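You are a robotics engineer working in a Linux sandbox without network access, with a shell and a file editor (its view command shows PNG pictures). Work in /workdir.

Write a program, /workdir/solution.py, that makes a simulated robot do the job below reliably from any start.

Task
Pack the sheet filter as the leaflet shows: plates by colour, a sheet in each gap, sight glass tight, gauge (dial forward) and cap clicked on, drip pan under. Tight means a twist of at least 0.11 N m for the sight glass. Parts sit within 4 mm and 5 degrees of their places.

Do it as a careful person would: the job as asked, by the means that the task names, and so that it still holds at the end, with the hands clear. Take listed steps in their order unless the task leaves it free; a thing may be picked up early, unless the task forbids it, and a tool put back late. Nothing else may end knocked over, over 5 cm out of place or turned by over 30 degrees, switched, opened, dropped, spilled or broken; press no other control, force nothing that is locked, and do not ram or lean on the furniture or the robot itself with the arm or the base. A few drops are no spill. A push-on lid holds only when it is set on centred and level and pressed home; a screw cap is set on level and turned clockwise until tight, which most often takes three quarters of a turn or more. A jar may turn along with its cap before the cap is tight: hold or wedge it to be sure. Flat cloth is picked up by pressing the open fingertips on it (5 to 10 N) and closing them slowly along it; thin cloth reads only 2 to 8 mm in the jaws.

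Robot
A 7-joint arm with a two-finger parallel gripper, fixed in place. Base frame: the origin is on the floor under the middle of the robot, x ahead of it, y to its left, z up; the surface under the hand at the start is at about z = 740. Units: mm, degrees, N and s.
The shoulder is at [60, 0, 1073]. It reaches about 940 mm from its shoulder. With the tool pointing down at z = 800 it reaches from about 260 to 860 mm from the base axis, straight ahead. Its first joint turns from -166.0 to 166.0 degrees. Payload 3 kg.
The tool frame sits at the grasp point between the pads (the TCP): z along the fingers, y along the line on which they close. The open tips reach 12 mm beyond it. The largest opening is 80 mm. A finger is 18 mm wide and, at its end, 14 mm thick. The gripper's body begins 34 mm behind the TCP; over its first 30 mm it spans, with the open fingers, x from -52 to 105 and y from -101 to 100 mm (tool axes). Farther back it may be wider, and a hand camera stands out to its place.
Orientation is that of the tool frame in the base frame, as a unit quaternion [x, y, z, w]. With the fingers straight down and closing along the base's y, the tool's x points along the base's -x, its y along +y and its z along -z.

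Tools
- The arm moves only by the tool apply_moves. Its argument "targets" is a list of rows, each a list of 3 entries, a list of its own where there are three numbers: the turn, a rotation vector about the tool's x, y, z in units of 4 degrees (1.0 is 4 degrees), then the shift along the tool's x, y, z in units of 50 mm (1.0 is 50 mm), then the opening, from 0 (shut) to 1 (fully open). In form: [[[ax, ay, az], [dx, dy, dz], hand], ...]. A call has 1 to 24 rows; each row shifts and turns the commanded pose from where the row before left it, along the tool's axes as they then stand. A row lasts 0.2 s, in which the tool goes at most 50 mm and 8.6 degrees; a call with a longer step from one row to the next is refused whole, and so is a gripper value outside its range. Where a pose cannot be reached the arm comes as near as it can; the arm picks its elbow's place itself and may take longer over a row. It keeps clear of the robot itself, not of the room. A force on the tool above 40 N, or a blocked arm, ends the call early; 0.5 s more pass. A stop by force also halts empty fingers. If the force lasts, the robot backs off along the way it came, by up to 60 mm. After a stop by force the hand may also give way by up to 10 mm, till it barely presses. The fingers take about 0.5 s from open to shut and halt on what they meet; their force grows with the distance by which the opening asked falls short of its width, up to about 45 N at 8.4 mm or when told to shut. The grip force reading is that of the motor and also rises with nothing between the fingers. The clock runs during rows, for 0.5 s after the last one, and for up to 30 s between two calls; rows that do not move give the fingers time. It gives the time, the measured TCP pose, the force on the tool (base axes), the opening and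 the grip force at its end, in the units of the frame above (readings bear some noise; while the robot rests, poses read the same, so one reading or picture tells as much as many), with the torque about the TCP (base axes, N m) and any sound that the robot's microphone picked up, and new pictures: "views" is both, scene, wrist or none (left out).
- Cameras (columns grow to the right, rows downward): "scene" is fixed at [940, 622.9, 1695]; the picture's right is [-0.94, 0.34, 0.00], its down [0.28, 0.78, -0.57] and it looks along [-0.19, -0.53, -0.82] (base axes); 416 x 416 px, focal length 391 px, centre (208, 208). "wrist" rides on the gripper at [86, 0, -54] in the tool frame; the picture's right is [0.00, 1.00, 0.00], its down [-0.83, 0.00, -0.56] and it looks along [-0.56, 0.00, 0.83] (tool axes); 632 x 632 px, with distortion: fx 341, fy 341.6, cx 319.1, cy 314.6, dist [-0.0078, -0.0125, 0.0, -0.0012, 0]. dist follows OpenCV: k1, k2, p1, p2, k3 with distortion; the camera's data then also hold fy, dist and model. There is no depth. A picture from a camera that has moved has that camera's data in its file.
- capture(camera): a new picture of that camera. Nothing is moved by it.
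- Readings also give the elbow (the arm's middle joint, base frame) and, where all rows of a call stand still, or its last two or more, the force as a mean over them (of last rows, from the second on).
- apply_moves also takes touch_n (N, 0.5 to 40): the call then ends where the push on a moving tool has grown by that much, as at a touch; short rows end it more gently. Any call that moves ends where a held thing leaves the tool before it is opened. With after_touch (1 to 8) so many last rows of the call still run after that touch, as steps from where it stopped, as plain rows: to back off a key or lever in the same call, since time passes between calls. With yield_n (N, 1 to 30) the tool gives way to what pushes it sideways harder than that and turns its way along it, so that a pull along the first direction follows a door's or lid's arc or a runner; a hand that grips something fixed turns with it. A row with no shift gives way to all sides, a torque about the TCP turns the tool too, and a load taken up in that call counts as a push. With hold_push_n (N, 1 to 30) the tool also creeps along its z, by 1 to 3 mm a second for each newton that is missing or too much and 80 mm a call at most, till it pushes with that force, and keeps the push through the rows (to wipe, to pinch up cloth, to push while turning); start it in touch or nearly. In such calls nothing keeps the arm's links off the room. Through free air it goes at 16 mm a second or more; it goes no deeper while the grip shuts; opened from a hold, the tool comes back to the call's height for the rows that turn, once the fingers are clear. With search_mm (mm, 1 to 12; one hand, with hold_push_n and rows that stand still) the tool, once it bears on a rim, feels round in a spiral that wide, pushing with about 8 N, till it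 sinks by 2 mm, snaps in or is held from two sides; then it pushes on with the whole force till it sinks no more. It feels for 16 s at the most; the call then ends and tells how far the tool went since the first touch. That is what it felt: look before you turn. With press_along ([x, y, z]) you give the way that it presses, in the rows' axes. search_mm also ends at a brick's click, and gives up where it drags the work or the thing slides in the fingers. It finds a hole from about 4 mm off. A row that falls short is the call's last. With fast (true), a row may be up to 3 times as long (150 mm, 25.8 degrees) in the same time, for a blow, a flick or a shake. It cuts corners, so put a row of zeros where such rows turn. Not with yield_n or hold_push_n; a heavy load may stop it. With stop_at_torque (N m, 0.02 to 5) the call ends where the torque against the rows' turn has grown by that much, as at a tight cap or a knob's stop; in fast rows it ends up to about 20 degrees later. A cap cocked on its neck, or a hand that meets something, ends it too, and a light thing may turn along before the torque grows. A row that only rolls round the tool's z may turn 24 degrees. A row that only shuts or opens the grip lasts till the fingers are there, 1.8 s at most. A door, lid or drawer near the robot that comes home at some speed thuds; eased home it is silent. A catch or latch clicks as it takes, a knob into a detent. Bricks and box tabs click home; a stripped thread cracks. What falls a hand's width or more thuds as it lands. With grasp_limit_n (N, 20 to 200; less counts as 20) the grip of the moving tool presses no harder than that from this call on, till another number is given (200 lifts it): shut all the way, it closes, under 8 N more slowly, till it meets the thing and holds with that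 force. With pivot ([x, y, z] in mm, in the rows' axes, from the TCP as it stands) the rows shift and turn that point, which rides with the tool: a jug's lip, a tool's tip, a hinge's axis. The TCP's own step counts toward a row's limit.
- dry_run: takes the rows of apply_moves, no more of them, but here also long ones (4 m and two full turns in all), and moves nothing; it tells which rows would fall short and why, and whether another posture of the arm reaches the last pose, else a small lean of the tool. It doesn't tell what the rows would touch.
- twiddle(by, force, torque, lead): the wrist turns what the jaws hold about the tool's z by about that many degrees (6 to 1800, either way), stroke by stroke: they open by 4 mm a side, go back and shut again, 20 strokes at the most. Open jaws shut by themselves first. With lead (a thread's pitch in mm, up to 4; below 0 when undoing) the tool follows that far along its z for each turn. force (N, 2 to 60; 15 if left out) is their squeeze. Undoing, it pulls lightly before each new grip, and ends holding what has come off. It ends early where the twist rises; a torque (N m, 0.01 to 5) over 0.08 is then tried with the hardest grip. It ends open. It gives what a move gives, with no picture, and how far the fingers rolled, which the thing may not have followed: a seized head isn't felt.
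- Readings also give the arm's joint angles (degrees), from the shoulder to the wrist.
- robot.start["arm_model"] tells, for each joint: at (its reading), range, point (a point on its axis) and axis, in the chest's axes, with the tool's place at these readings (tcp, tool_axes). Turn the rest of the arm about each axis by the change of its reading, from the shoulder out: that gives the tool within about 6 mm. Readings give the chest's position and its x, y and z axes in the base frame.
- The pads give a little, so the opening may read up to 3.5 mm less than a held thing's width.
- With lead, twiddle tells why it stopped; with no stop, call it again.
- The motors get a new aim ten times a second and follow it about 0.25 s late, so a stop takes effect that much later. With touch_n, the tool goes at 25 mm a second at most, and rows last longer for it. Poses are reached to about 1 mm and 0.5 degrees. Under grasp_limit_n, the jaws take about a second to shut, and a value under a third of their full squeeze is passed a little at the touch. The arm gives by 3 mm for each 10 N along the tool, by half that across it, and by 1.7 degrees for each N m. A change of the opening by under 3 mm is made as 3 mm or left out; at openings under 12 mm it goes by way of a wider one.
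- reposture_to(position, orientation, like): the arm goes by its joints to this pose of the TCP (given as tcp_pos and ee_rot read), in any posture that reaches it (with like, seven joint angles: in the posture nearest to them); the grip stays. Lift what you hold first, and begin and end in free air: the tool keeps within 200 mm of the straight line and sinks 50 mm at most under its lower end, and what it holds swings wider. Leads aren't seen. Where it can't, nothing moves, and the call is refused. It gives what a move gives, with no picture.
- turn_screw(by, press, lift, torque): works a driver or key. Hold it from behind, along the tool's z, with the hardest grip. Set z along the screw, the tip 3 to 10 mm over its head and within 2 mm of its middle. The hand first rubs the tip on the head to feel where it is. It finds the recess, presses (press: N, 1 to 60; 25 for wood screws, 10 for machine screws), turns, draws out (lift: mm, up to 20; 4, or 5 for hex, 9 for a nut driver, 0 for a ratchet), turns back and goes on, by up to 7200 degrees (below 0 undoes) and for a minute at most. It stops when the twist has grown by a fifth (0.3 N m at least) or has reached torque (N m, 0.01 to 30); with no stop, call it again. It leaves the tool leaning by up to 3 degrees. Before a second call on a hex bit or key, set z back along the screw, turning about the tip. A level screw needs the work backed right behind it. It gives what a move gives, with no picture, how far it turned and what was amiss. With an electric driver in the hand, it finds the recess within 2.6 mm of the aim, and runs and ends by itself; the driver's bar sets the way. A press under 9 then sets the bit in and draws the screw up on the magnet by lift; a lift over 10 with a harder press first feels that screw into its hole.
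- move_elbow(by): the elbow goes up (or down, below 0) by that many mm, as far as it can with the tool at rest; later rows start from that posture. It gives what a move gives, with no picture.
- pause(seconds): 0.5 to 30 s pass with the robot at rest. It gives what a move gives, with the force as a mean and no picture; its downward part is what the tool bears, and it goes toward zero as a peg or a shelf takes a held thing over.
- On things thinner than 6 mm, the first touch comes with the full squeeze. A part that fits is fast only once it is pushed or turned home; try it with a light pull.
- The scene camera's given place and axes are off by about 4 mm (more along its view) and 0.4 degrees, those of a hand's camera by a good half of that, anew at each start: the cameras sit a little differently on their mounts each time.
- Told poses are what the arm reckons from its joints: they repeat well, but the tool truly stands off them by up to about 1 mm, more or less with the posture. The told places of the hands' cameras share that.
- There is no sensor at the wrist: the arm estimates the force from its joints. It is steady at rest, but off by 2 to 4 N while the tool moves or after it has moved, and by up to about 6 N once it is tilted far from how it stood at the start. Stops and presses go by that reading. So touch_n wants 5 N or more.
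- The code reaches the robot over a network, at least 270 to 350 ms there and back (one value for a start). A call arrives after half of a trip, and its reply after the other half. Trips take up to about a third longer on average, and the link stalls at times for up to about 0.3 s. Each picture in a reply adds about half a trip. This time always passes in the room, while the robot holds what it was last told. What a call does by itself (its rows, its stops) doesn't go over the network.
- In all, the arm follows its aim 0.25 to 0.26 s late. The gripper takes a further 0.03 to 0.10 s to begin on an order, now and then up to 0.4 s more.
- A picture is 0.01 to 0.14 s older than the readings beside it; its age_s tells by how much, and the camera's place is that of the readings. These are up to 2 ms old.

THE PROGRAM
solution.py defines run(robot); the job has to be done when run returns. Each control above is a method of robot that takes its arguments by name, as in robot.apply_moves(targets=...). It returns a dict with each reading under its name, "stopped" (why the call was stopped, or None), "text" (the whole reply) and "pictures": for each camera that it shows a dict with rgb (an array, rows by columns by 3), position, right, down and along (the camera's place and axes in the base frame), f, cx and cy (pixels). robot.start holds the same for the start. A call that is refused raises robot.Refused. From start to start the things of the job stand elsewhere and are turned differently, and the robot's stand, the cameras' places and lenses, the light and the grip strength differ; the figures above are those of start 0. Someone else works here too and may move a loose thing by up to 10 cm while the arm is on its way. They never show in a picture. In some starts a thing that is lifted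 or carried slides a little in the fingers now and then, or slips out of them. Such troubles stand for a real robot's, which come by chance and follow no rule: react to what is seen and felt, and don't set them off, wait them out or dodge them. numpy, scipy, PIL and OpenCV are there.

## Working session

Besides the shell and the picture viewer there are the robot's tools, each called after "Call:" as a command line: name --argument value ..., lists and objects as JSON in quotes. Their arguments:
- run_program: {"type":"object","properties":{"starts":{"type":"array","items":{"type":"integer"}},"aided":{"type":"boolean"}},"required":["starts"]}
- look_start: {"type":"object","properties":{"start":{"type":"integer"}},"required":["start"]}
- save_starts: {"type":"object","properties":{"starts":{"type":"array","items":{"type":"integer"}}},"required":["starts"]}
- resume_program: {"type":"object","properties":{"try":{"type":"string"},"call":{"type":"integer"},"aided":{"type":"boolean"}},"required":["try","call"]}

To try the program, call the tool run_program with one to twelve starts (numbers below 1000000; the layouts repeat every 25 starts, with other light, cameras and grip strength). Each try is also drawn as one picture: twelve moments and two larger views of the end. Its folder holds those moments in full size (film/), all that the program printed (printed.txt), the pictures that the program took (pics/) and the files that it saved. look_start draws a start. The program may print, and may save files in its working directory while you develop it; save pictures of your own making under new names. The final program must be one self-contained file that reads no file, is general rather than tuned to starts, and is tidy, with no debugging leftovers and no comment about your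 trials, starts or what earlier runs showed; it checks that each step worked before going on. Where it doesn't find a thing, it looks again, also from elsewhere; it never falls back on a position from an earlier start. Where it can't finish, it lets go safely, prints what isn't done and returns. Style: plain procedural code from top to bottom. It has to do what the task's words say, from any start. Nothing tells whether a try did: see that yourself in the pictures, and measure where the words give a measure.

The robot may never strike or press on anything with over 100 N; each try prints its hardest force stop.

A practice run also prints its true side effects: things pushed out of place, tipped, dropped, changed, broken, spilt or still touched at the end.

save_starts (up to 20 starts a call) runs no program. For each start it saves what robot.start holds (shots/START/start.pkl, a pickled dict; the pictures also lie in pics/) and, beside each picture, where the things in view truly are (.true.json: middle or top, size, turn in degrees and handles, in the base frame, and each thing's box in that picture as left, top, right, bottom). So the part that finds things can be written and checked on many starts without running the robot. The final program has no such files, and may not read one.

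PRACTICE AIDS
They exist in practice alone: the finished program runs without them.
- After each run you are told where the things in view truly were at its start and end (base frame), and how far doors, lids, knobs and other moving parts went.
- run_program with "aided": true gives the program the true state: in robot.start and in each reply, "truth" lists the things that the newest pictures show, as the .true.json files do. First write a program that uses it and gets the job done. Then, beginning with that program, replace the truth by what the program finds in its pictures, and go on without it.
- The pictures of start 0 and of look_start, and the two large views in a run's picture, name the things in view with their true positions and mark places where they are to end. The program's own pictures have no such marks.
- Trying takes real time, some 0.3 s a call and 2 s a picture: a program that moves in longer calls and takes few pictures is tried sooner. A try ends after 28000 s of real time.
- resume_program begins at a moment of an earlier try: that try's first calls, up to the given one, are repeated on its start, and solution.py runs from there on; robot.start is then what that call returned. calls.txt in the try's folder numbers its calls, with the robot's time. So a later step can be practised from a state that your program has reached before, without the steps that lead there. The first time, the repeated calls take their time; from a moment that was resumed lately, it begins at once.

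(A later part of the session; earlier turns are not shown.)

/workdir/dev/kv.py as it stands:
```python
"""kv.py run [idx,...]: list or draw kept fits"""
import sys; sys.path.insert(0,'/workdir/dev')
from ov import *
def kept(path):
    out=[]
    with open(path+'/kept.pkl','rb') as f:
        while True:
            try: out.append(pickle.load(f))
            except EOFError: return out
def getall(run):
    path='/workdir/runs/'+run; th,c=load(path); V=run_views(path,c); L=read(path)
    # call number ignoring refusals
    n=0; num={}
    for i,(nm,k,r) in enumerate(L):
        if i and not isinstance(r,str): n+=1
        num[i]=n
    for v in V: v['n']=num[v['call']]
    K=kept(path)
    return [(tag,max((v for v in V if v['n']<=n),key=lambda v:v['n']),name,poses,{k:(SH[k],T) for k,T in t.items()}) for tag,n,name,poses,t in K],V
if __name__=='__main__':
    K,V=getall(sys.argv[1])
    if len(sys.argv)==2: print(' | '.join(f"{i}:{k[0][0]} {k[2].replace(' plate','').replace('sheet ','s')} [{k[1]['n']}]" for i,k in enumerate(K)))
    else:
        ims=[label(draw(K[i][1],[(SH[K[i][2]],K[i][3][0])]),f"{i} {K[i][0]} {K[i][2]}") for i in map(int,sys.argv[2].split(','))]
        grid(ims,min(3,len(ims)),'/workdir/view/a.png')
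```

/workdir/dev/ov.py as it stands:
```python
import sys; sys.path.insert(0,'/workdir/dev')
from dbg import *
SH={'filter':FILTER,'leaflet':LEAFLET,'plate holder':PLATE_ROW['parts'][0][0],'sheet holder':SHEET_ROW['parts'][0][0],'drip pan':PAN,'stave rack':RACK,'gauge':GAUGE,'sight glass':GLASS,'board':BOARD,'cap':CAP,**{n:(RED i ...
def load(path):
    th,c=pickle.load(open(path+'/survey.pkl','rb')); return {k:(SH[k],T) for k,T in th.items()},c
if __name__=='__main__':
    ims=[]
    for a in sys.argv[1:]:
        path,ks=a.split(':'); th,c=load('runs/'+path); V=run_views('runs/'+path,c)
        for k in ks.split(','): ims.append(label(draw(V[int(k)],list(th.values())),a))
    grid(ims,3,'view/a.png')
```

```bash
cd /workdir; cat dev/src/b_shapes.py; cat solution.py
```

```text
# ---------------------------------------------------------------- the things

def filter_solids():
    solids = []
    for s in (-1, 1):
        solids += [("green", np.vstack([box(s * 55.2, s * 79, -80, 80, 0, 141),
                                        box(s * 58.1, s * 77.4, -77.1, 77.1, 141, 144.3)])),
                   ("green", box(s * 79, s * 101.2, -57.6, 57.6, 0, 5.6)),
                   (None, box(-55, 55, s * 63.2, s * 71.8, 100, 116)),
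                   (None, box(-55, 55, s * 32, s * 38, 29, 40)),
                   (None, rod(9, (s * 79, 0, 92), (s * 128, 0, 92))),
                   (None, rod(4.5, (s * 128, 0, 92), (s * 146, 0, 92)))]
        solids += [(None, rod(7, (s * 79, y, 108), (s * 86, y, 108), 6)) for y in (-67.5, 67.5)]
        solids += [(None, np.vstack([box(x - 8.2, x + 8.2, s * 63.2, s * 71.8, 116, 127),
                                     box(x - 6, x + 6, s * 66.3, s * 71.8, 127, 131.5)]))
                   for x in (-26, 0, 26)]
    return solids + [(None, box(-55, 55, 73.5, 77, 0, 12))]


def make_grip(point, closing, lean, thickness, gap, cost=0, pointing=-Z, back=0, family=None):
    """A way to hold a thing: the tool's pose in the thing's axes, leaning about the line on which the jaws close.

    The grips of one family differ only by a turn about a round thing's axis."""
    along = turn(closing, lean) @ pointing
    return dict(pose=pose(np.subtract(point, back * along), np.c_[np.cross(closing, along), closing, along]),
                thickness=thickness, opening=thickness + gap, cost=cost, family=family, lean=abs(lean),
                aside=0, drop=0)


def tip_depth(lean):
    """How far a leaning finger reaches below the grasp point."""
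    return 12 * np.cos(np.radians(lean)) + 9 * abs(np.sin(np.radians(lean)))


def lying(middle, height, axis, degrees):
    """A rest in which a thing is turned about an axis, with its middle at a height above the table."""
    return pose(height * Z, turn(axis, degrees)) @ pose(np.negative(middle)), 360


def slot_rests(middle):
    """How a flat thing may stand in or about its holder after a fall: upright, on a corner, or leaning."""
    tipped = [(middle + 8, X, 10), (middle + 18, X, 22), (middle + 9, Y, 12), (middle + 6, Y, 27)]
    return [(pose(10 * Z), 180)] + [lying(middle * Z, *way) for way in tipped]


def ways_round(step):
    return [turn(Z, degrees)[:, 0] for degrees in range(0, 360, step)]


# A model's "rests" are the ways in which it may lie, each with the range of yaws that differ. Its "play" is how
# far a fit may shift and turn it, and "doubts" are poses, in its own axes, that a fit may confuse. "lift" is how far
# it is lifted clear, "stands" how it may be set down meanwhile, and "pads" where the fingers may press on it.
LEVEL, WIDE, UPRIGHT, LOOSE = (8, 8, 0, 0, 0, 6), (20, 20, 0, 0, 0, 10), (8, 8, 3, 4, 4, 6), (6, 6, 6, 6, 6, 12)


def plate_model(colour):
    shape = make_shape([(colour, np.vstack([box(-9.85, 9.85, -59.6, 59.6, 0, 101.2),
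                                            box(-6.8, 6.8, -59.6, 59.6, 101.2, 104.3)])),
                        (colour, box(-4.1, 4.1, -76, 76, 82, 93.6)),
                        (colour, box(-3.5, 3.5, -14.6, 14.6, 104.3, 126))])
    grips = [make_grip((0, 0, 106.3 + tip_depth(lean)), way, lean, 7, gap, cost)
             for way in (X, -X) for lean in range(-40, 41, 10) for gap, cost in ((23, 0), (5.5, 30))]
    grips += [make_grip((0, 0, 106.3 + tip_depth(lean)), way, lean, 29, 16, 60)
              for way in (Y, -Y) for lean in range(-30, 31, 10)]
    grips += [make_grip(116 * Z, way, side * lean, 29, 16, 100, back=8)
              for way in (Y, -Y) for side in (-1, 1) for lean in (45, 60, 68)]
    on_face = [lying(63 * Z, 10, Y, degrees) for degrees in (90, -90)]
    return shape | dict(rests=slot_rests(63) + on_face[:1], play=UPRIGHT, grips=grips, lift=140, release=5.5,
                        stands=[(pose(), 360), *on_face], pads=[(x, 0, z) for x in (-10, 10) for z in (40, 60)])


def sheet_model():
    """A sheet is best taken deep in the jaws. It then slides the last bit of its way into the filter by itself."""
    grips = [make_grip((0, y, 107 - drop + tip_depth(lean)), way, lean, 4, gap,
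                       cost + 4 * (16 - drop) + (0 if y * way[0] > 0 and -30 < lean < 0 else 50)) | dict(drop=drop)
             for y in (-28, 28) for way in (X, -X) for lean in range(-40, 41, 10) for gap, cost in ((20, 0), (9, 30))
             for drop in (16, 8, 0)]
    return make_shape([("grey", box(-2, 2, -60, 60, 0, 120))], 6, fewest=6) | dict(
        rests=slot_rests(60), play=UPRIGHT, grips=grips, lift=140, stands=[], release=9)


def row_model(shapes, pitch, length, height):
    """Flat things side by side in a holder, as one model."""
    places = [flat(pitch * (k - (len(shapes) - 1) / 2), 0, 10) for k in range(len(shapes))]
    solids = [(colour, carry(T, corners)) for shape, T in zip(shapes, places) for colour, corners in shape["solids"]]
    holder = make_shape([(None, box(-length / 2, length / 2, -45, 45, 0, height))], 10) | dict(holder=True, lift=45)
    return make_shape(solids) | dict(rests=[(pose(), 360)], play=LEVEL, doubts=[pose(-pitch * X), pose(pitch * X)],
                                     parts=[(holder, pose()), *zip(shapes, places)])


def gauge_model():
    shape = make_shape([("black", np.vstack([rod(radius, (0, -y, 52), (0, y, 52), 32)
                                             for radius, y in ((24.9, 9.4), (23.4, 10.9))])),
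                        ("white", rod(22.7, (0, -11, 52), (0, -10, 52), 32)),
                        ("brass", post(4.4, 1, 13.4)), ("brass", post(8.8, 13.4, 20.8, sides=6)),
                        ("brass", post(4.6, 20.8, 28))], 3)
    grips = [make_grip(52 * Z, way, lean, 22, 24, back=2) for way in (Y, -Y) for lean in range(-120, 121, 15)]
    grips += [make_grip(52 * Z, side * turn(Y, roll) @ X, lean, 50, 14, 10 + 0.2 * abs(roll) + 3 * back,
                        turn(Y, roll) @ -Z, back)
              for roll in range(-52, 53, 13) for side in (-1, 1) for lean in range(-140, 141, 10)
              for back in (2, 7, 12)]
    pads = [(x, y, z) for y in (-11, 11) for x, z in ((0, 52), (13, 52), (-13, 52), (0, 39), (0, 65))]
    on_face, on_rim = [[lying(52 * Z, height, axis, s * degrees) for s in (1, -1)]
                       for height, axis, degrees in ((15, X, 90), (25, Y, 68))]
    return shape | dict(rests=[(pose(12 * Z), 360), *on_face, *on_rim], play=LOOSE, grips=grips, lift=45, release=14,
                        stands=[lying(52 * Z, 11, X, -90), lying(52 * Z, 11, X, 90), *on_rim], pads=pads)


def glass_model():
    shape = make_shape([("grey", post(16, 0, 13)), ("grey", post(14, 13, 56.5)),
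                        ("grey", post(16, 56.5, 65.3)), ("brass", post(3.8, 65.3, 78))], 3)
    grips = [make_grip(z * Z, way, lean, 32, 20, back=4, family=(z, lean)) for way in ways_round(15)
             for z, leans in ((61, range(-120, 121, 15)), (7, (-135, -120, -105, -90, -75, 75, 90, 105, 120, 135)))
             for lean in leans]
    return shape | dict(rests=[(pose(6 * Z), 1), lying(33 * Z, 21, X, 90), lying(33 * Z, 34, X, 70)], play=LOOSE,
                        grips=grips, lift=45, release=16, stands=[(pose(), 1), lying(33 * Z, 16, X, 90)])


def cap_model():
    shape = make_shape([("yellow", post(10.9, 0, 12.8)),
                        ("yellow", np.vstack([post(10.9, 12.8, 17), post(9.1, 17, 19)])),
                        (None, post(6.7, -0.1, 1))], 3, underside=True)
    grips = [make_grip((2 + tip_depth(lean)) * Z, way, lean, 22, 20, 0.3 * abs(lean), family=(lean,))
             for way in ways_round(15) for lean in range(-45, 46, 15)]
    grips += [make_grip(z * Z, way, lean, 22, 20, 40, back=9, family=(lean,)) for way in ways_round(15)
              for z, leans in ((13, (-60, -50, 50, 60)), (4, (-126, -120, 120, 126))) for lean in leans]
    return shape | dict(rests=[(pose(7 * Z), 1), lying(9.5 * Z, 15, X, 90)], play=(6, 6, 4, 0, 0, 12), grips=grips,
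                        doubts=[pose(19 * Z, turn(X, 180))], lift=45, release=14,
                        stands=[(pose(), 1), lying(9.5 * Z, 19, X, 90)])


def pan_model():
    def tray(x, front, back, bevel, heights):
        half = (x, front), (x, back - bevel), (x - bevel, back)
        return np.array([(side * x, y, z) for side in (-1, 1) for x, y in half for z in heights])

    shape = make_shape([("grey", tray(51.9, -49.3, 92.7, 7.6, (0, 18))),
                        (None, tray(48.9, -46.3, 89.7, 5.8, (17, 18.05))),
                        ("grey", box(-11.8, 11.8, -92.9, -49.3, 0, 3.2)), ("black", post(8.8, 3.2, 28.2, y=-81.3))])
    grips = [make_grip((0, -81.3, 6 + tip_depth(lean)), way, lean, 18, 18)
             for way in (X, -X) for lean in (-45, -30, -20, -10, 0, 10, 20, 30, 45)]
    grips += [make_grip((x, y, 4.5 + tip_depth(lean)), way, lean, 3, 19, 12 + 0.2 * abs(y - 10))
              for x in (-50.4, 50.4) for y in range(-33, 73, 7) for way in (X, -X)
              for lean in (-30, -15, -8, -4, 0, 4, 8, 15, 30)]
    grips += [make_grip((x, 91.2, 4.5 + tip_depth(lean)), way, lean, 3, 19, 60)
              for x in (-30, 0, 30) for way in (Y, -Y) for lean in (-15, 0, 15)]
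    pads = [(x, y, 3) for x in (-25, 0, 25) for y in range(-28, 71, 4)]
    pads += [(x, y, 28.2) for x in (-12, 0, 12) for y in (-92, -86, -80)]
    return shape | dict(rests=[(pose(), 360)], play=LEVEL, grips=grips, lift=45, release=14, stands=[(pose(), 360)],
                        pads=pads, doubts=[pose(y * Y) for y in range(-99, 16, 6)])


def holder_push(closing, lean, y):
    """A tool pose with the shut fingertips beside the sheet holder's end, 15 mm from its last rib."""
    tool = make_grip((0, y, 16 + tip_depth(lean)), closing, lean, 0, 0)["pose"]
    return pose((101.5 - carry(tool, box(-9, 9, -14, 14, 5, 12))[:, 0].min()) * X) @ tool


PORTS = make_shape([(None, post(11.2, 92, 128.5, x=-114)), (None, post(6, 127.5, 128.55, x=-114)),
                    (None, post(10.2, 92, 108.6, x=114)), (None, post(6.6, 108.6, 124, x=114, y=-1.8))], 2)
FILTER = make_shape(filter_solids() + PORTS["solids"]) | dict(rests=[(pose(), 360)], play=WIDE)
RED, BLUE, SHEET = plate_model("red"), plate_model("blue"), sheet_model()
PLATE_ROW, SHEET_ROW = row_model([RED, RED, BLUE, BLUE], 50, 200, 26), row_model([SHEET] * 5, 38, 192, 34)
GAUGE, GLASS, CAP, PAN = gauge_model(), glass_model(), cap_model(), pan_model()
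# Ways to set the fingertips against the front of the pan's knob.
PAN_PUSHES = [make_grip((x, -90.1 - tip_depth(90 - lean), z + tip_depth(lean)), way, lean * way[0], 0, gap, 40 + abs(x))
              for x, gap in ((0, 0), (-7, 0), (7, 0), (-22, 30), (22, 30)) for z in (6, 11, 16) for way in (X, -X)
              for lean in (0, 3, 6, 9, 14, 22)]
HOLDER_PUSHES = [holder_push(way, lean, y) for way in ways_round(15) for lean in (0, 5, 10, 20) for y in (-15, 0, 15)]
BOARD = make_shape([("pale", box(-27.8, 27.8, -104.7, 104.7, 0, 8)), ("pale", post(13.8, 8, 23.6, y=-72.1)),
                    (None, post(5.4, 22.6, 23.65, y=-72.1))], margin=8) | dict(
    rests=[(pose(), 360)], play=LEVEL, doubts=[pose(-15 * Y), pose(15 * Y)], holder=True,
    pads=[(x, y, 8) for x in (-14, 14) for y in range(-25, 96, 15)])
LEAFLET = make_shape([("grey", np.vstack([box(-210, 210, -96.5, -93, 0, 1), box(-210, 210, 55, 58, 263, 265)])),
                      (None, box(-210, 210, -94, 96.5, 0, 3))], 8, margin=15) | dict(
    rests=[(pose(), 360)], play=WIDE, doubts=[pose(x * X) for x in range(-210, 211, 21)])
RACK = make_shape([("brown", box(x - 14, x + 14, y - 5, y + 5, 20, 110)) for x in range(-84, 85, 42) for y in (-40, 40)]
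                  + [(None, box(-112, 112, -62, 62, 0, 10)), ("pale", box(-105, 105, -20, 20, 9, 10.1))], 8) | dict(
    rests=[(pose(), 180)], play=LEVEL)
import sys; sys.path.insert(0,'/workdir/dev')
from wrap import *
import wrap, numpy as np, main
from main import *
class Skip(Exception): pass
def run(robot):
    rng=np.random.default_rng(int(os.getcwd().split('start')[-1]))
    faults({n:[(float(rng.uniform(85,140)),)] for n in SHEETS},'sheet 5')
    LO=main.locate; seen=set(); known=[]
    def locate(job,name):
        if name in SHEETS and name not in seen:
            seen.add(name); main.set_opening(job,80)
            main.look_at(job,carry(job['homes'][name],30*Z),(330,400),pitch=80)
            tr=[t for t in job['robot'].capture(camera='wrist')['truth'] if t['name']=='filter sheet' and abs(t['centre'][2]-840)>3]
            H=job['things']['sheet holder'][1]
            odd=[t for t in tr if (abs(t['centre'][2]-810)>1 or t['tilt']>8) and all(np.linalg.norm(np.subtract(t['centre'],k))>5 for k in known)]
            print(name[-1],[(carry(inverse(H),t['centre']).round().tolist(),t['tilt']) for t in odd],end='; ')
            if any(t['centre'][2]<797 for t in odd):
                known.extend(t['centre'] for t in odd); job['things'].pop(name); raise Skip
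        LO(job,name)
    main.locate=locate
    F=wrap.real_fit
    def fit(job,name):
        try: F(job,name)
        except Skip:
            if name=='sheet 5': raise Trouble('practice ends')
    wrap.real_fit=fit
    go(robot,seed=False)
```

```bash
cd /workdir; cat runs/053_start1113/log.txt | tail -40; python3 dev/kv.py 053_start1113; echo; cat runs/053_start1108/log.txt | tail -30; python3 dev/kv.py 053_start1108
```

```text
sheet 4 0.27 [ -97.9 -152.1   12.5] yaw -30.0 tilt 25.6
  [958] 2257.0 repos n0  [710.2, 150.4, 960.0] F [1.4, 0.5, 2.9] w 80.0 0.1 q [11, 30, 0, 92, 10, 64, 52]
  [959] capture wrist
  [960] 2260.1 repos n0  [714.5, 164.9, 959.7] F [1.0, -0.6, 3.3] w 80.0 0.0 q [14, 34, 1, 84, 0, 72, 0]
  [961] capture wrist
  [962] 2263.0 repos n0  [703.8, 176.6, 960.2] F [-0.3, 0.0, 3.7] w 80.0 0.0 q [16, 30, 1, 92, -10, 64, -52]
  [963] capture wrist
sheet 4 0.29 [ -73.9 -230.7   10.5] yaw 63.1 tilt 24.8
  [964] 2271.1 repos n0  [744.5, 284.5, 1067.8] F [-0.1, -1.3, 1.4] w 80.0 0.0 q [24, 38, -2, 63, 1, 78, 32]
  [965] capture wrist
  [966] 2274.3 repos n0  [765.8, 225.6, 1067.7] F [-1.0, 2.4, 3.4] w 80.0 0.0 q [16, 38, 3, 63, -2, 79, -32]
  [967] capture wrist
  [968] 2277.6 repos n0  [564.8, 184.2, 1068.2] F [1.6, 1.3, 0.3] w 80.0 0.1 q [22, -2, -2, 121, 0, 60, 33]
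  [969] capture wrist
  [970] 2280.8 repos n0  [583.1, 125.0, 1067.8] F [0.5, 0.5, 2.6] w 80.0 0.1 q [19, -1, -5, 120, 0, 61, -33]
  [971] capture wrist
  [972] 2284.1 repos n0  [749.5, 92.0, 1068.3] F [1.8, 0.0, 2.8] w 80.0 0.0 q [9, 27, -2, 81, 1, 72, 32]
  [973] capture wrist
  [974] 2287.3 repos n0  [755.0, 30.1, 1067.9] F [0.6, 0.4, 3.7] w 80.0 0.1 q [2, 27, 0, 81, 0, 72, -33]
  [975] capture wrist
sheet 4 0.29 [ -73.9 -230.7   10.5] yaw 63.1 tilt 24.8
  [976] 2304.4 repos n0  [592.8, 327.5, 1067.6] F [1.1, -0.2, 3.9] w 80.0 0.0 q [30, 14, 2, 101, 0, 65, 33]
  [977] capture wrist
  [978] 2307.6 repos n0  [623.7, 272.6, 1068.0] F [1.3, 0.2, 2.6] w 80.0 0.1 q [25, 14, 1, 101, 0, 66, -33]
  [979] capture wrist
  [980] 2310.7 repos n0  [601.0, 44.4, 1067.4] F [0.9, 1.0, 1.0] w 80.0 0.0 q [16, -1, -12, 120, 0, 61, 33]
  [981] capture wrist
  [982] 2314.0 repos n0  [602.4, -18.7, 1068.0] F [1.9, 0.4, 1.1] w 80.0 0.1 q [13, 0, -15, 120, 0, 61, -33]
  [983] capture wrist
  [984] 2317.4 repos n0  [816.5, 207.6, 1048.9] F [-0.1, -0.9, 2.9] w 80.0 0.1 q [17, 42, -1, 63, -7, 66, 38]
  [985] capture wrist
  [986] 2320.8 repos n0  [838.5, 94.3, 1049.3] F [-1.8, 0.7, 2.7] w 80.0 0.0 q [4, 42, 2, 63, 6, 66, -38]
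  [987] capture wrist
  [988] 2336.6 repos n0  [726.0, 182.5, 981.1] F [0.7, 1.6, 3.1] w 80.0 0.1 q [16, 30, -1, 90, 1, 60, 46]
  [989] capture wrist
  [990] 2340.6 repos n0  [733.8, 151.9, 981.2] F [0.8, 0.3, 2.5] w 80.0 0.0 q [10, 30, 3, 89, -2, 61, -46]
  [991] capture wrist
confirm2 sheet 4 moved [2.1 7. ] colour 0.87 0.33 [ -73.6 -231.3   12.5] yaw 59.1 tilt 26.1
off 209.6 67.8
  [992] 2343.8 repos n0  [508.2, -16.4, 1107.4] F [-1.3, -0.2, 2.2] w 80.0 0.1 q [-2, -19, 0, 133, 0, 66, -2]
0:c first red [35] | 1:h first red [41] | 2:c first red [48] | 3:c second red [51] | 4:h second red [58] | 5:c second red [65] | 6:c first blue [68] | 7:h first blue [75] | 8:c first blue [82] | 9:c second blue [85] | 10:h second blue [92] | 11:c second blue [99] | 12:c s1 [102] | 13:c s1 [125] | 14:c s1 [131] | 15:c s1 [134] | 16:h s1 [140] | 17:c s1 [151] | 18:c s2 [154] | 19:c s2 [174] | 20:c s2 [180] | 21:c s2 [183] | 22:h s2 [190] | 23:c s2 [201] | 24:c s3 [204] | 25:c s3 [227] | 26:c s3 [233] | 27:c s3 [236] | 28:h s3 [243] | 29:c s3 [254] | 30:c s4 [257] | 31:c s4 [279] | 32:c s4 [285] | 33:c s4 [288] | 34:h s4 [296] | 35:c s4 [307] | 36:c s4 [313] | 37:c s4 [319] | 38:c s4 [325] | 39:c s4 [328] | 40:c s4 [334] | 41:c s4 [370] | 42:c s4 [373] | 43:c s4 [379] | 44:c s4 [415] | 45:c s4 [418] | 46:c s4 [424] | 47:c s4 [460] | 48:c s4 [463] | 49:c s4 [469] | 50:c s4 [475] | 51:c s4 [478] | 52:c s4 [484] | 53:c s4 [490] | 54:c s4 [493] | 55:c s4 [499] | 56:c s4 [535] | 57:c s4 [538] | 58:c s4 [544] | 59:c s4 [580] | 60:c s4 [586] | 61:c s4 [622] | 62:c s4 [625] | 63:c s4 [631] | 64:c s4 [637] | 65:c s4 [640] | 66:c s4 [646] | 67:c s4 [682] | 68:c s4 [685] | 69:c s4 [691] | 70:c s4 [727] | 71:c s4 [730] | 72:c s4 [736] | 73:c s4 [772] | 74:c s4 [775] | 75:c s4 [781] | 76:c s4 [817] |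 77:c s4 [820] | 78:c s4 [826] | 79:c s4 [862] | 80:c s4 [868] | 81:c s4 [904] | 82:c s4 [910] | 83:c s4 [946] | 84:c s4 [949] | 85:c s4 [955] | 86:c s4 [991]

confirm2 sheet 5 moved [2.4 1.1] colour 0.67 0.99 [49.7 -0.9 39.6] yaw 0.0 tilt 1.1
off 0.8 1.1
TROUBLE again: practice ends
  [398] 759.6 apply n4 {'touch_n': 15} [629.6, 167.5, 1048.2] F [1.6, -2.6, -1.7] w 80.0 0.1 q [14, 9, 3, 110, -1, 61, -46] stops so far: 1, the hardest at 43 N
plan sheet 5: direct 161 best 161 of 1 here 22 there 144
  [399] 761.9 apply n2  [629.5, 167.4, 1047.7] F [1.5, -2.6, -1.8] w 13.4 0.2 q [14, 9, 3, 110, -1, 61, -46] mean force: [1.53, -2.58, -1.75] stops so far: 1, the hardest at 43 N
  [400] 765.7 repos n0  [675.4, 188.5, 949.4] F [1.1, -0.4, 1.6] w 13.4 0.1 q [17, 29, 0, 94, 2, 67, -164] stops so far: 1, the hardest at 43 N
  [401] capture wrist
confirm1 sheet 5 moved [0.1 0. ] colour 0.87 0.87 [49.8 -0.8 39.6] yaw 0.1 tilt 1.1
  [402] 767.4 apply n1  [672.6, 187.6, 929.8] F [-0.4, 0.6, 1.7] w 13.4 0.0 q [17, 30, 0, 96, 2, 64, -164] stops so far: 1, the hardest at 43 N
  [403] 769.4 apply n4 {'touch_n': 8} [666.6, 186.6, 900.2] F [1.3, -2.3, 0.6] w 13.4 0.0 q [16, 31, 0, 98, 2, 60, -164] stops so far: 1, the hardest at 43 N
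  [404] 770.9 apply n2  [666.6, 186.8, 900.2] F [1.3, -2.1, 0.8] w 3.2 43.0 q [16, 31, 0, 98, 2, 60, -164] mean force: [1.32, -2.18, 0.74] stops so far: 1, the hardest at 43 N
took sheet 5 lean 10 drop 0 o13
  [405] capture wrist
in hand sheet 5 0.75 [ 0.1 -0.2 -0.1] [-0.  -0.2 -0.1]
  [406] 774.2 apply n5  [667.2, 186.8, 1040.2] F [0.6, -0.3, 0.2] w 3.2 42.9 q [15, 23, 2, 90, 2, 77, -164] stops so far: 1, the hardest at 43 N
  [407] 775.3 apply n1  [667.7, 186.6, 1019.0] F [-0.1, -1.5, 1.6] w 3.2 42.7 q [17, 24, -1, 92, 3, 74, -165] stops so far: 1, the hardest at 43 N
  [408] 780.9 apply n12 {'touch_n': 8} [668.1, 186.9, 900.1] F [-0.9, 0.9, 2.0] w 3.2 43.5 q [16, 32, 0, 98, 3, 60, -165] stops so far: 1, the hardest at 43 N
set down left 0.0 over -0.1
  [409] 781.9 apply n1  [668.1, 187.0, 900.1] F [-1.0, 0.8, 2.0] w 3.2 43.3 q [16, 32, 0, 98, 3, 60, -165] stops so far: 1, the hardest at 43 N
  [410] 783.4 apply n2  [668.1, 187.0, 900.1] F [-1.2, 0.8, 1.9] w 13.2 0.1 q [16, 32, 0, 98, 3, 60, -165] mean force: [-1.11, 0.87, 1.93] stops so far: 1, the hardest at 43 N
  [411] 785.1 apply n4  [676.4, 186.5, 949.5] F [-0.5, -0.7, 0.4] w 13.2 0.0 q [16, 29, 1, 94, 3, 66, -165] stops so far: 1, the hardest at 43 N
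  [412] 786.8 apply n2  [676.4, 186.5, 949.5] F [-0.4, -0.6, 0.6] w 79.7 0.1 q [16, 29, 1, 94, 3, 66, -165] mean force: [-0.42, -0.65, 0.62] stops so far: 1, the hardest at 43 N
  [413] 792.5 repos n0  [654.6, 185.5, 1017.0] F [0.9, -0.1, 0.2] w 79.7 0.0 q [17, 22, -2, 94, 6, 75, 21] stops so far: 1, the hardest at 43 N
  [414] capture wrist
  [415] 795.9 repos n0  [629.4, 167.2, 1016.2] F [1.4, -0.9, 0.3] w 79.7 0.1 q [15, 11, 1, 113, 0, 57, -46] stops so far: 1, the hardest at 43 N
  [416] capture wrist
confirm2 sheet 5 moved [3.2 1.2] colour 0.64 1.00 [49.1 -2.8 39.5] yaw 0.1 tilt 1.2
off 1.4 1.2
  [417] 799.8 repos n0  [444.7, 317.6, 1201.1] F [4.1, -1.8, -0.4] w 79.7 0.2 q [35, -11, 4, 112, 1, 79, 39] stops so far: 1, the hardest at 43 N
0:c first red [35] | 1:h first red [41] | 2:c first red [48] | 3:c second red [51] | 4:h second red [58] | 5:c second red [65] | 6:c first blue [68] | 7:h first blue [75] | 8:c first blue [82] | 9:c second blue [85] | 10:h second blue [92] | 11:c second blue [99] | 12:c s1 [102] | 13:c s1 [125] | 14:c s1 [131] | 15:c s1 [134] | 16:h s1 [141] | 17:c s1 [152] | 18:c s2 [155] | 19:c s2 [177] | 20:c s2 [183] | 21:c s2 [186] | 22:h s2 [193] | 23:c s2 [204] | 24:c s3 [207] | 25:c s3 [228] | 26:c s3 [234] | 27:c s3 [237] | 28:h s3 [244] | 29:c s3 [255] | 30:c s4 [258] | 31:c s4 [281] | 32:c s4 [287] | 33:c s4 [290] | 34:h s4 [297] | 35:c s4 [308] | 36:c s5 [311] | 37:c s5 [334] | 38:c s5 [340] | 39:c s5 [343] | 40:h s5 [350] | 41:h s5 [357] | 42:h s5 [365] | 43:c s5 [376] | 44:c s5 [379] | 45:h s5 [386] | 46:c s5 [397] | 47:c s5 [401] | 48:h s5 [405] | 49:c s5 [416]
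```

```bash
cd /workdir; grep -n "" runs/053_start1113/log.txt | awk -F: '1' | sed -n '/\[285\]/,/\[300\]/p' | cut -c1-220; echo; grep -n "" runs/053_start1108/log.txt | sed -n '/\[340\]/,/\[376\]/p' | cut -c1-220; python3 dev/kv.py 053_start1113 31,32,33,34,28,27
```

```text
380:  [285] capture wrist
381:confirm2 sheet 4 moved [1.5 0.4] colour 0.93 0.93 [-233.7 -131.9   10.4] yaw -174.9 tilt 0.1
382:off 292.2 5.1
383:plan sheet 4: direct 62 best 62 of 1 here 190 there 144
384:  [286] 599.6 apply n2  [654.3, -13.4, 984.9] F [0.8, 0.2, 1.9] w 23.6 0.0 q [-3, 13, 2, 114, 0, 53, -46] mean force: [0.76, 0.06, 1.77]
385:  [287] 603.9 repos n0  [706.1, 5.1, 904.1] F [-0.1, -0.9, 1.4] w 23.6 0.0 q [-1, 33, 2, 95, -2, 62, -183]
386:  [288] capture wrist
387:confirm1 sheet 4 moved [0.4 0.1] colour 0.76 0.95 [-233.3 -131.7   10.4] yaw 5.1 tilt 0.1
388:  [289] 605.6 apply n1  [702.1, 5.1, 884.9] F [0.0, -1.2, 2.1] w 23.6 0.1 q [-1, 34, 2, 96, -2, 60, -183]
389:  [290] 607.7 apply n3 {'touch_n': 8} [697.2, 4.9, 854.6] F [1.7, -0.1, 1.7] w 23.6 0.1 q [-2, 36, 3, 98, -3, 56, -183]
390:  [291] 609.1 apply n2  [697.2, 4.6, 854.7] F [1.8, 0.1, 2.0] w 3.6 25.0 q [-2, 36, 3, 98, -3, 56, -183] mean force: [1.67, -0.1, 1.97]
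391:took sheet 4 lean 10 drop 16 o24
392:  [292] 611.6 apply n8  [696.8, 4.5, 993.9] F [1.4, -0.3, 2.6] w 3.0 24.3 q [-3, 25, 4, 93, -3, 72, -183]
393:  [293] 612.8 repos n0  [699.0, 4.1, 1016.6] F [0.1, 0.7, 1.2] w 3.0 24.7 q [-3, 23, 4, 93, -3, 72, -183]
394:  [294] 615.4 repos n0  [569.5, 260.5, 1044.6] F [0.4, -0.8, 0.3] w 3.2 25.0 q [24, 10, 2, 109, 4, 69, -156]
395:  [295] 616.5 repos n0  [568.6, 263.6, 1031.3] F [3.0, 6.0, 15.0] w 3.2 24.9 q [24, 11, 2, 109, 4, 69, -156]
396:  [296] capture wrist
397:in hand sheet 4 0.48 [2.1 0.  8.5] [-0.1  9.5 -0. ]
398:  [297] 619.2 apply n2  [568.9, 260.7, 1032.7] F [2.0, -0.2, 2.6] w 0.0 19.9 q [23, 17, 2, 100, 7, 81, -158] stopped in row 2: the held thing left the tool; the commanded pose is now the measured one
399:  [298] 621.1 apply n1  [567.0, 262.4, 1011.9] F [-0.2, -1.1, 2.4] w 0.0 19.8 q [23, 18, 2, 102, 8, 78, -158]
400:  [299] 626.2 apply n12 {'touch_n': 8} [566.8, 263.3, 914.6] F [0.7, -1.1, 2.7] w 0.0 19.7 q [22, 24, 3, 107, 7, 67, -159] stopped in row 12: the force on the tool changed by as much as was asked; the commanded pose 
401:TROUBLE the sheet 4 slipped out of the fingers
402:  [300] 627.2 apply n1  [566.8, 263.3, 914.6] F [0.7, -1.1, 2.2] w 0.0 19.7 q [22, 24, 3, 107, 7, 67, -159] mean force: [0.82, -1.11, 2.23]

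451:  [340] capture wrist
452:confirm2 sheet 5 moved [0.5 0.2] colour 0.98 0.90 [-213.1 -205.6    9.7] yaw -0.1 tilt 2.8
453:off 340.0 2.8
454:plan sheet 5: direct 41 best 41 of 1 here 108 there 144
455:  [341] 665.7 apply n2  [825.5, -95.2, 985.5] F [0.4, -2.2, -0.2] w 24.1 0.1 q [-8, 49, 1, 57, -1, 74, -46] mean force: [0.35, -2.16, -0.2]
456:  [342] 667.7 repos n0  [807.3, -85.3, 903.4] F [2.0, -1.7, -0.5] w 24.1 0.1 q [-7, 42, 0, 84, 6, 44, -11]
457:  [343] capture wrist
458:confirm1 sheet 5 moved [0.2 0. ] colour 0.94 0.98 [-213.1 -205.4    9.7] yaw -0.0 tilt 2.8
459:  [344] 669.5 apply n1  [810.6, -84.2, 883.1] F [1.1, -2.4, -0.6] w 24.1 0.1 q [-7, 44, 0, 83, 6, 43, -11]
460:  [345] 671.6 apply n4 {'touch_n': 8} [816.1, -83.3, 853.9] F [0.0, -1.7, 2.5] w 24.1 0.0 q [-7, 48, 0, 81, 6, 41, -11]
461:  [346] 673.1 apply n2  [815.9, -83.1, 853.8] F [-0.1, -1.3, 2.3] w 3.4 43.0 q [-7, 48, 0, 81, 6, 41, -11] mean force: [-0.11, -1.43, 2.22]
462:took sheet 5 lean 10 drop 16 o24
463:  [347] 675.6 apply n8  [815.7, -83.1, 993.4] F [0.2, -1.8, -3.2] w 3.5 43.1 q [-7, 37, 0, 78, 5, 55, -9]
464:  [348] 677.9 repos n0  [612.3, 187.5, 1044.7] F [-0.4, -2.7, -2.0] w 3.5 43.0 q [14, 2, 5, 123, -5, 43, 23]
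465:  [349] 679.0 repos n0  [611.6, 187.0, 1024.7] F [-0.5, -1.2, -3.0] w 3.5 42.9 q [14, 4, 5, 123, -6, 43, 23]
466:  [350] capture wrist
467:in hand sheet 5 0.86 [-0.2 -0.2 -0.1] [ 0.2 -0.1 -0.2]
468:  [351] 680.7 apply n1  [611.6, 186.7, 1024.0] F [0.0, -0.8, -2.2] w 3.5 43.1 q [14, 4, 5, 123, -5, 43, 23]
469:  [352] 681.8 apply n1  [612.3, 188.7, 1018.1] F [-4.9, 0.4, 26.8] w 3.5 43.0 q [15, 5, 5, 124, -6, 41, 24]
470:  [353] 683.2 apply n11 {'touch_n': 8} [613.2, 189.8, 1018.7] F [-0.2, -0.1, 6.2] w 3.5 42.9 q [15, 5, 5, 124, -6, 41, 24] stopped in row 2: the force on the tool changed by as much as was asked; the commanded pose n
471:  [354] 684.3 apply n1  [613.0, 189.1, 1017.9] F [-0.1, 3.8, 29.8] w 3.5 43.5 q [15, 5, 5, 124, -6, 40, 24]
472:  [355] 685.6 apply n11 {'touch_n': 8} [614.5, 190.3, 1018.4] F [-3.6, 0.4, 4.4] w 3.5 42.9 q [15, 5, 5, 124, -6, 41, 24] stopped in row 2: the force on the tool changed by as much as was asked; the commanded pose no
473:set down left 118.6 over 134.8
474:  [356] 686.8 apply n1  [610.9, 187.3, 1022.8] F [-0.7, -1.4, -2.5] w 3.5 42.9 q [14, 4, 5, 123, -5, 43, 23]
475:  [357] capture wrist
476:in hand sheet 5 0.96 [-0.  -0.  -0.1] [ 0.2  0.2 -0. ]
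477:  [358] 688.4 apply n1  [611.3, 188.2, 1022.1] F [-1.6, -1.8, -3.0] w 3.5 43.0 q [14, 5, 5, 123, -5, 43, 23]
478:  [359] 689.5 apply n1  [611.7, 190.0, 1018.0] F [-4.2, -1.1, 29.1] w 3.5 43.7 q [15, 5, 5, 124, -6, 41, 24]
479:  [360] 690.8 apply n11 {'touch_n': 8} [612.9, 190.4, 1018.5] F [-0.7, -2.1, 4.3] w 3.5 43.0 q [14, 5, 5, 124, -6, 41, 24] stopped in row 2: the force on the tool changed by as much as was asked; the commanded pose n
480:  [361] 691.9 apply n1  [612.6, 191.0, 1017.7] F [-2.2, 1.3, 29.2] w 3.5 42.8 q [15, 5, 5, 124, -6, 40, 24]
481:  [362] 693.2 apply n11 {'touch_n': 8} [613.4, 191.2, 1018.3] F [-0.5, -0.9, 6.8] w 3.5 43.1 q [14, 5, 5, 124, -6, 40, 24] stops so far: 1, the hardest at 43 N stopped in row 2: the force on the tool passed its limit
482:TROUBLE the arm ran into something (stopped in row 2: the force on the tool passed its limit at 43 N (the readings are from after the stop); the commanded pose is now the measured one)
483:  [363] 694.5 apply n1  [613.7, 191.4, 1040.7] F [-0.3, -0.7, -2.9] w 3.5 42.9 q [14, 3, 5, 123, -5, 43, 23] stops so far: 1, the hardest at 43 N
484:  [364] 697.7 repos n0  [832.6, -77.0, 995.0] F [0.6, 1.7, -3.2] w 3.5 42.7 q [-5, 40, -1, 73, 3, 56, -7] stops so far: 1, the hardest at 43 N
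485:  [365] capture wrist
486:in hand sheet 5 0.98 [-0.  -0.  -0.1] [0.  0.2 0.1]
487:  [366] 700.2 apply n1  [832.3, -78.3, 993.7] F [0.9, 1.7, -3.4] w 3.5 43.2 q [-5, 40, -1, 73, 3, 56, -7] stops so far: 1, the hardest at 43 N
488:  [367] 701.4 apply n1  [832.7, -78.2, 972.0] F [-0.4, -1.6, -1.7] w 3.5 43.3 q [-5, 42, -1, 74, 3, 54, -7] stops so far: 1, the hardest at 43 N
489:  [368] 707.0 apply n12 {'touch_n': 8} [833.0, -78.6, 853.6] F [0.3, -1.3, 2.1] w 3.4 42.7 q [-6, 51, 0, 76, 3, 42, -8] stops so far: 1, the hardest at 43 N
490:set down left 0.0 over -0.4
491:  [369] 708.1 apply n1  [832.8, -78.6, 853.6] F [0.4, -1.4, 2.7] w 3.4 43.6 q [-6, 51, -1, 76, 3, 42, -8] stops so far: 1, the hardest at 43 N
492:  [370] 709.4 apply n2  [833.2, -77.6, 853.4] F [-0.6, -1.4, 1.1] w 13.4 0.0 q [-6, 51, -1, 76, 3, 42, -8] mean force: [-0.46, -1.36, 1.4] stops so far: 1, the hardest at 43 N
493:  [371] 711.1 apply n4  [823.6, -78.5, 902.7] F [1.0, -2.7, 0.2] w 13.4 0.0 q [-6, 45, -1, 80, 3, 45, -8] stops so far: 1, the hardest at 43 N
494:  [372] 712.8 apply n2  [823.8, -78.2, 902.8] F [1.1, -2.6, 0.3] w 79.9 0.0 q [-6, 45, -1, 80, 3, 45, -8] mean force: [1.16, -2.55, 0.26] stops so far: 1, the hardest at 43 N
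495:  [373] 715.4 repos n0  [824.6, -33.6, 977.6] F [0.2, -1.7, -1.3] w 79.9 0.1 q [0, 41, -1, 75, -10, 58, 55] stops so far: 1, the hardest at 43 N
496:  [374] capture wrist
497:  [375] 719.7 repos n0  [816.2, -115.6, 977.1] F [1.4, 0.7, 0.4] w 79.9 0.1 q [-11, 41, 1, 75, 9, 58, -54] stops so far: 1, the hardest at 43 N
498:  [376] capture wrist
```

View /workdir/view/a.png

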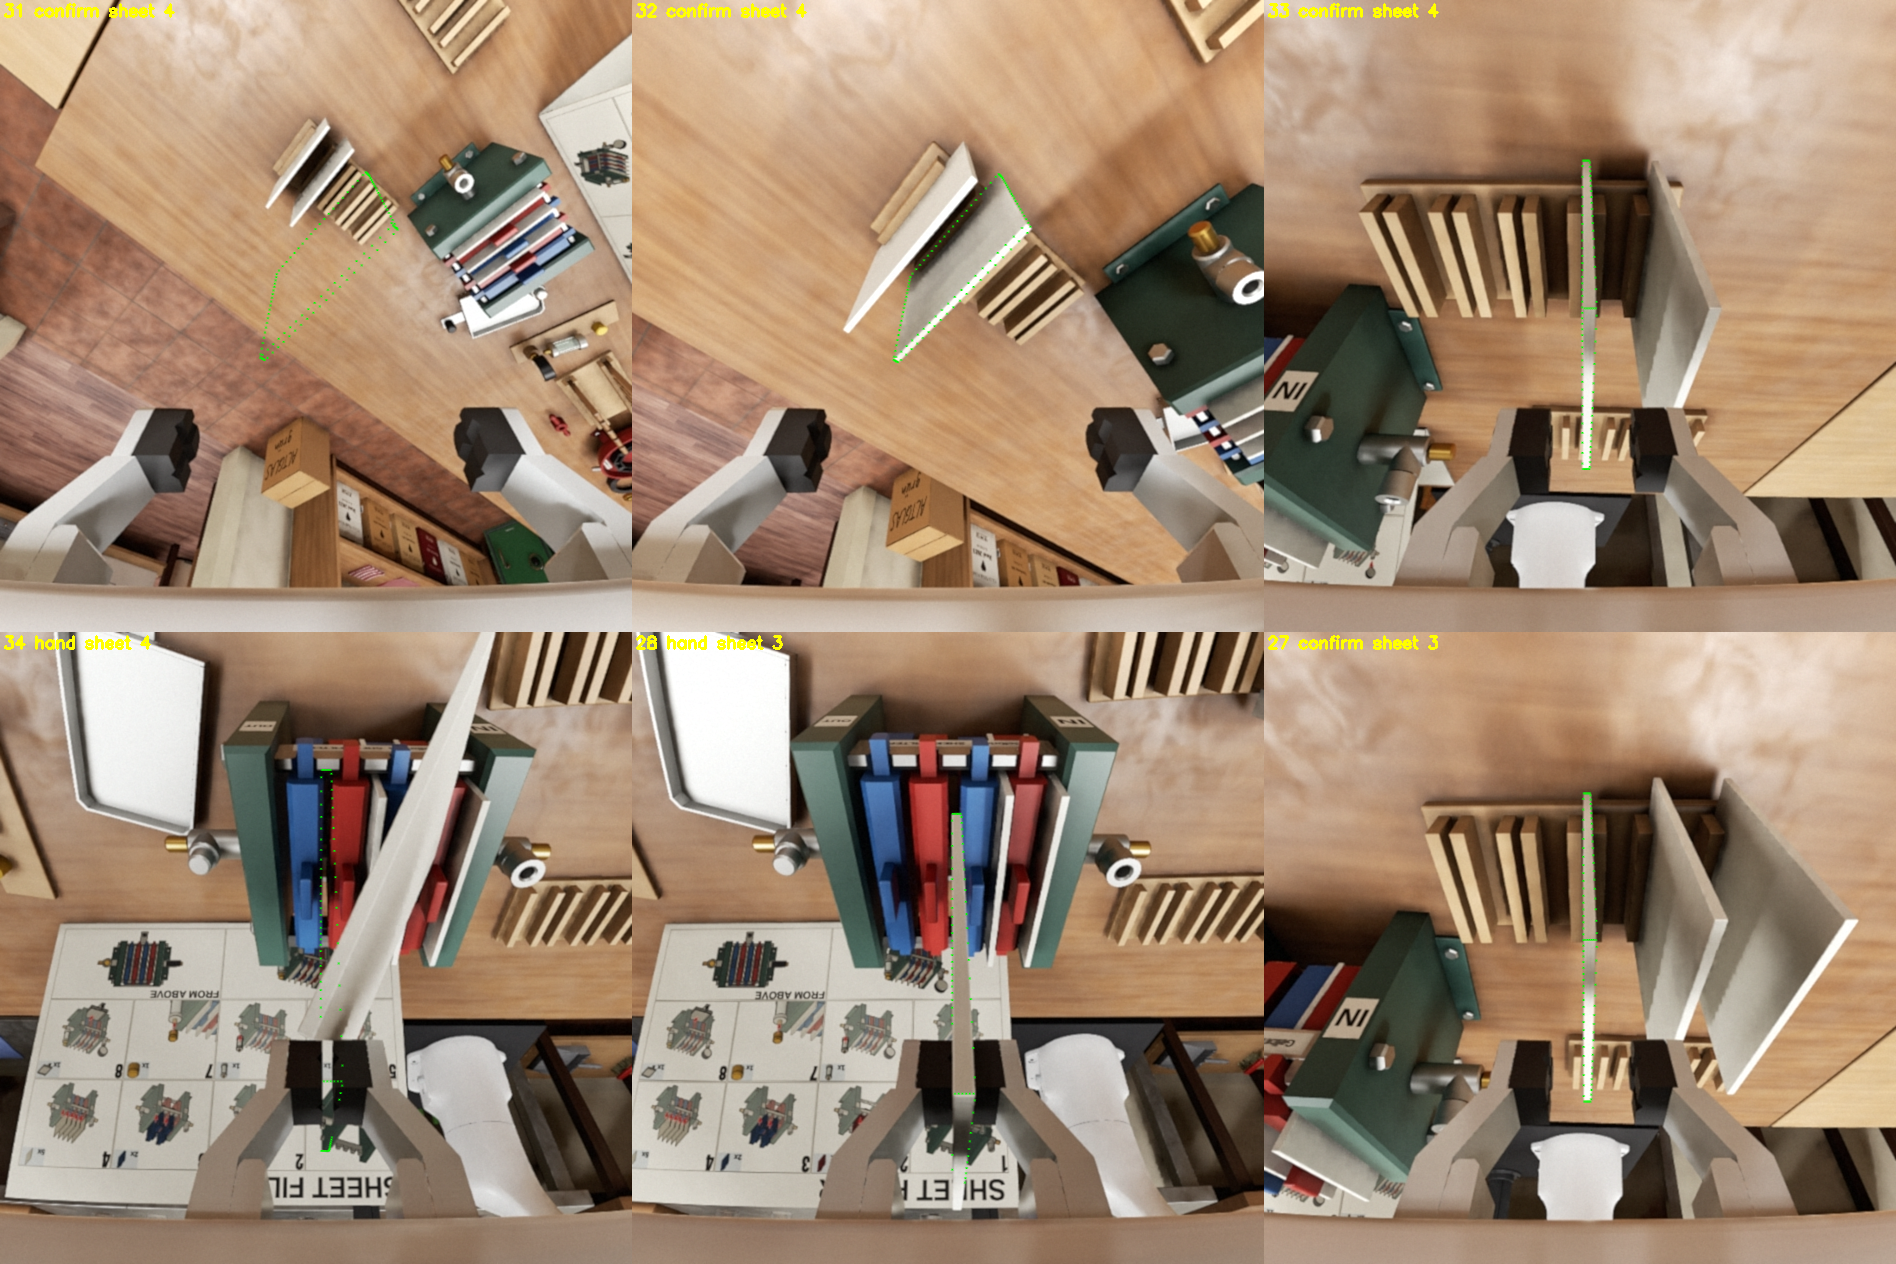

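```bash
cd /workdir; python3 dev/kv.py 053_start1108 34,35,39,40,41,45; cat runs/053_start1108/printed.txt | head -20
```

```text
1 []; 2 []; 3 []; 4 []; 5 []; Stopped: practice ends. Not done: sheet 5, gauge, sight glass, cap, drip pan.
606 s 272 MB
```

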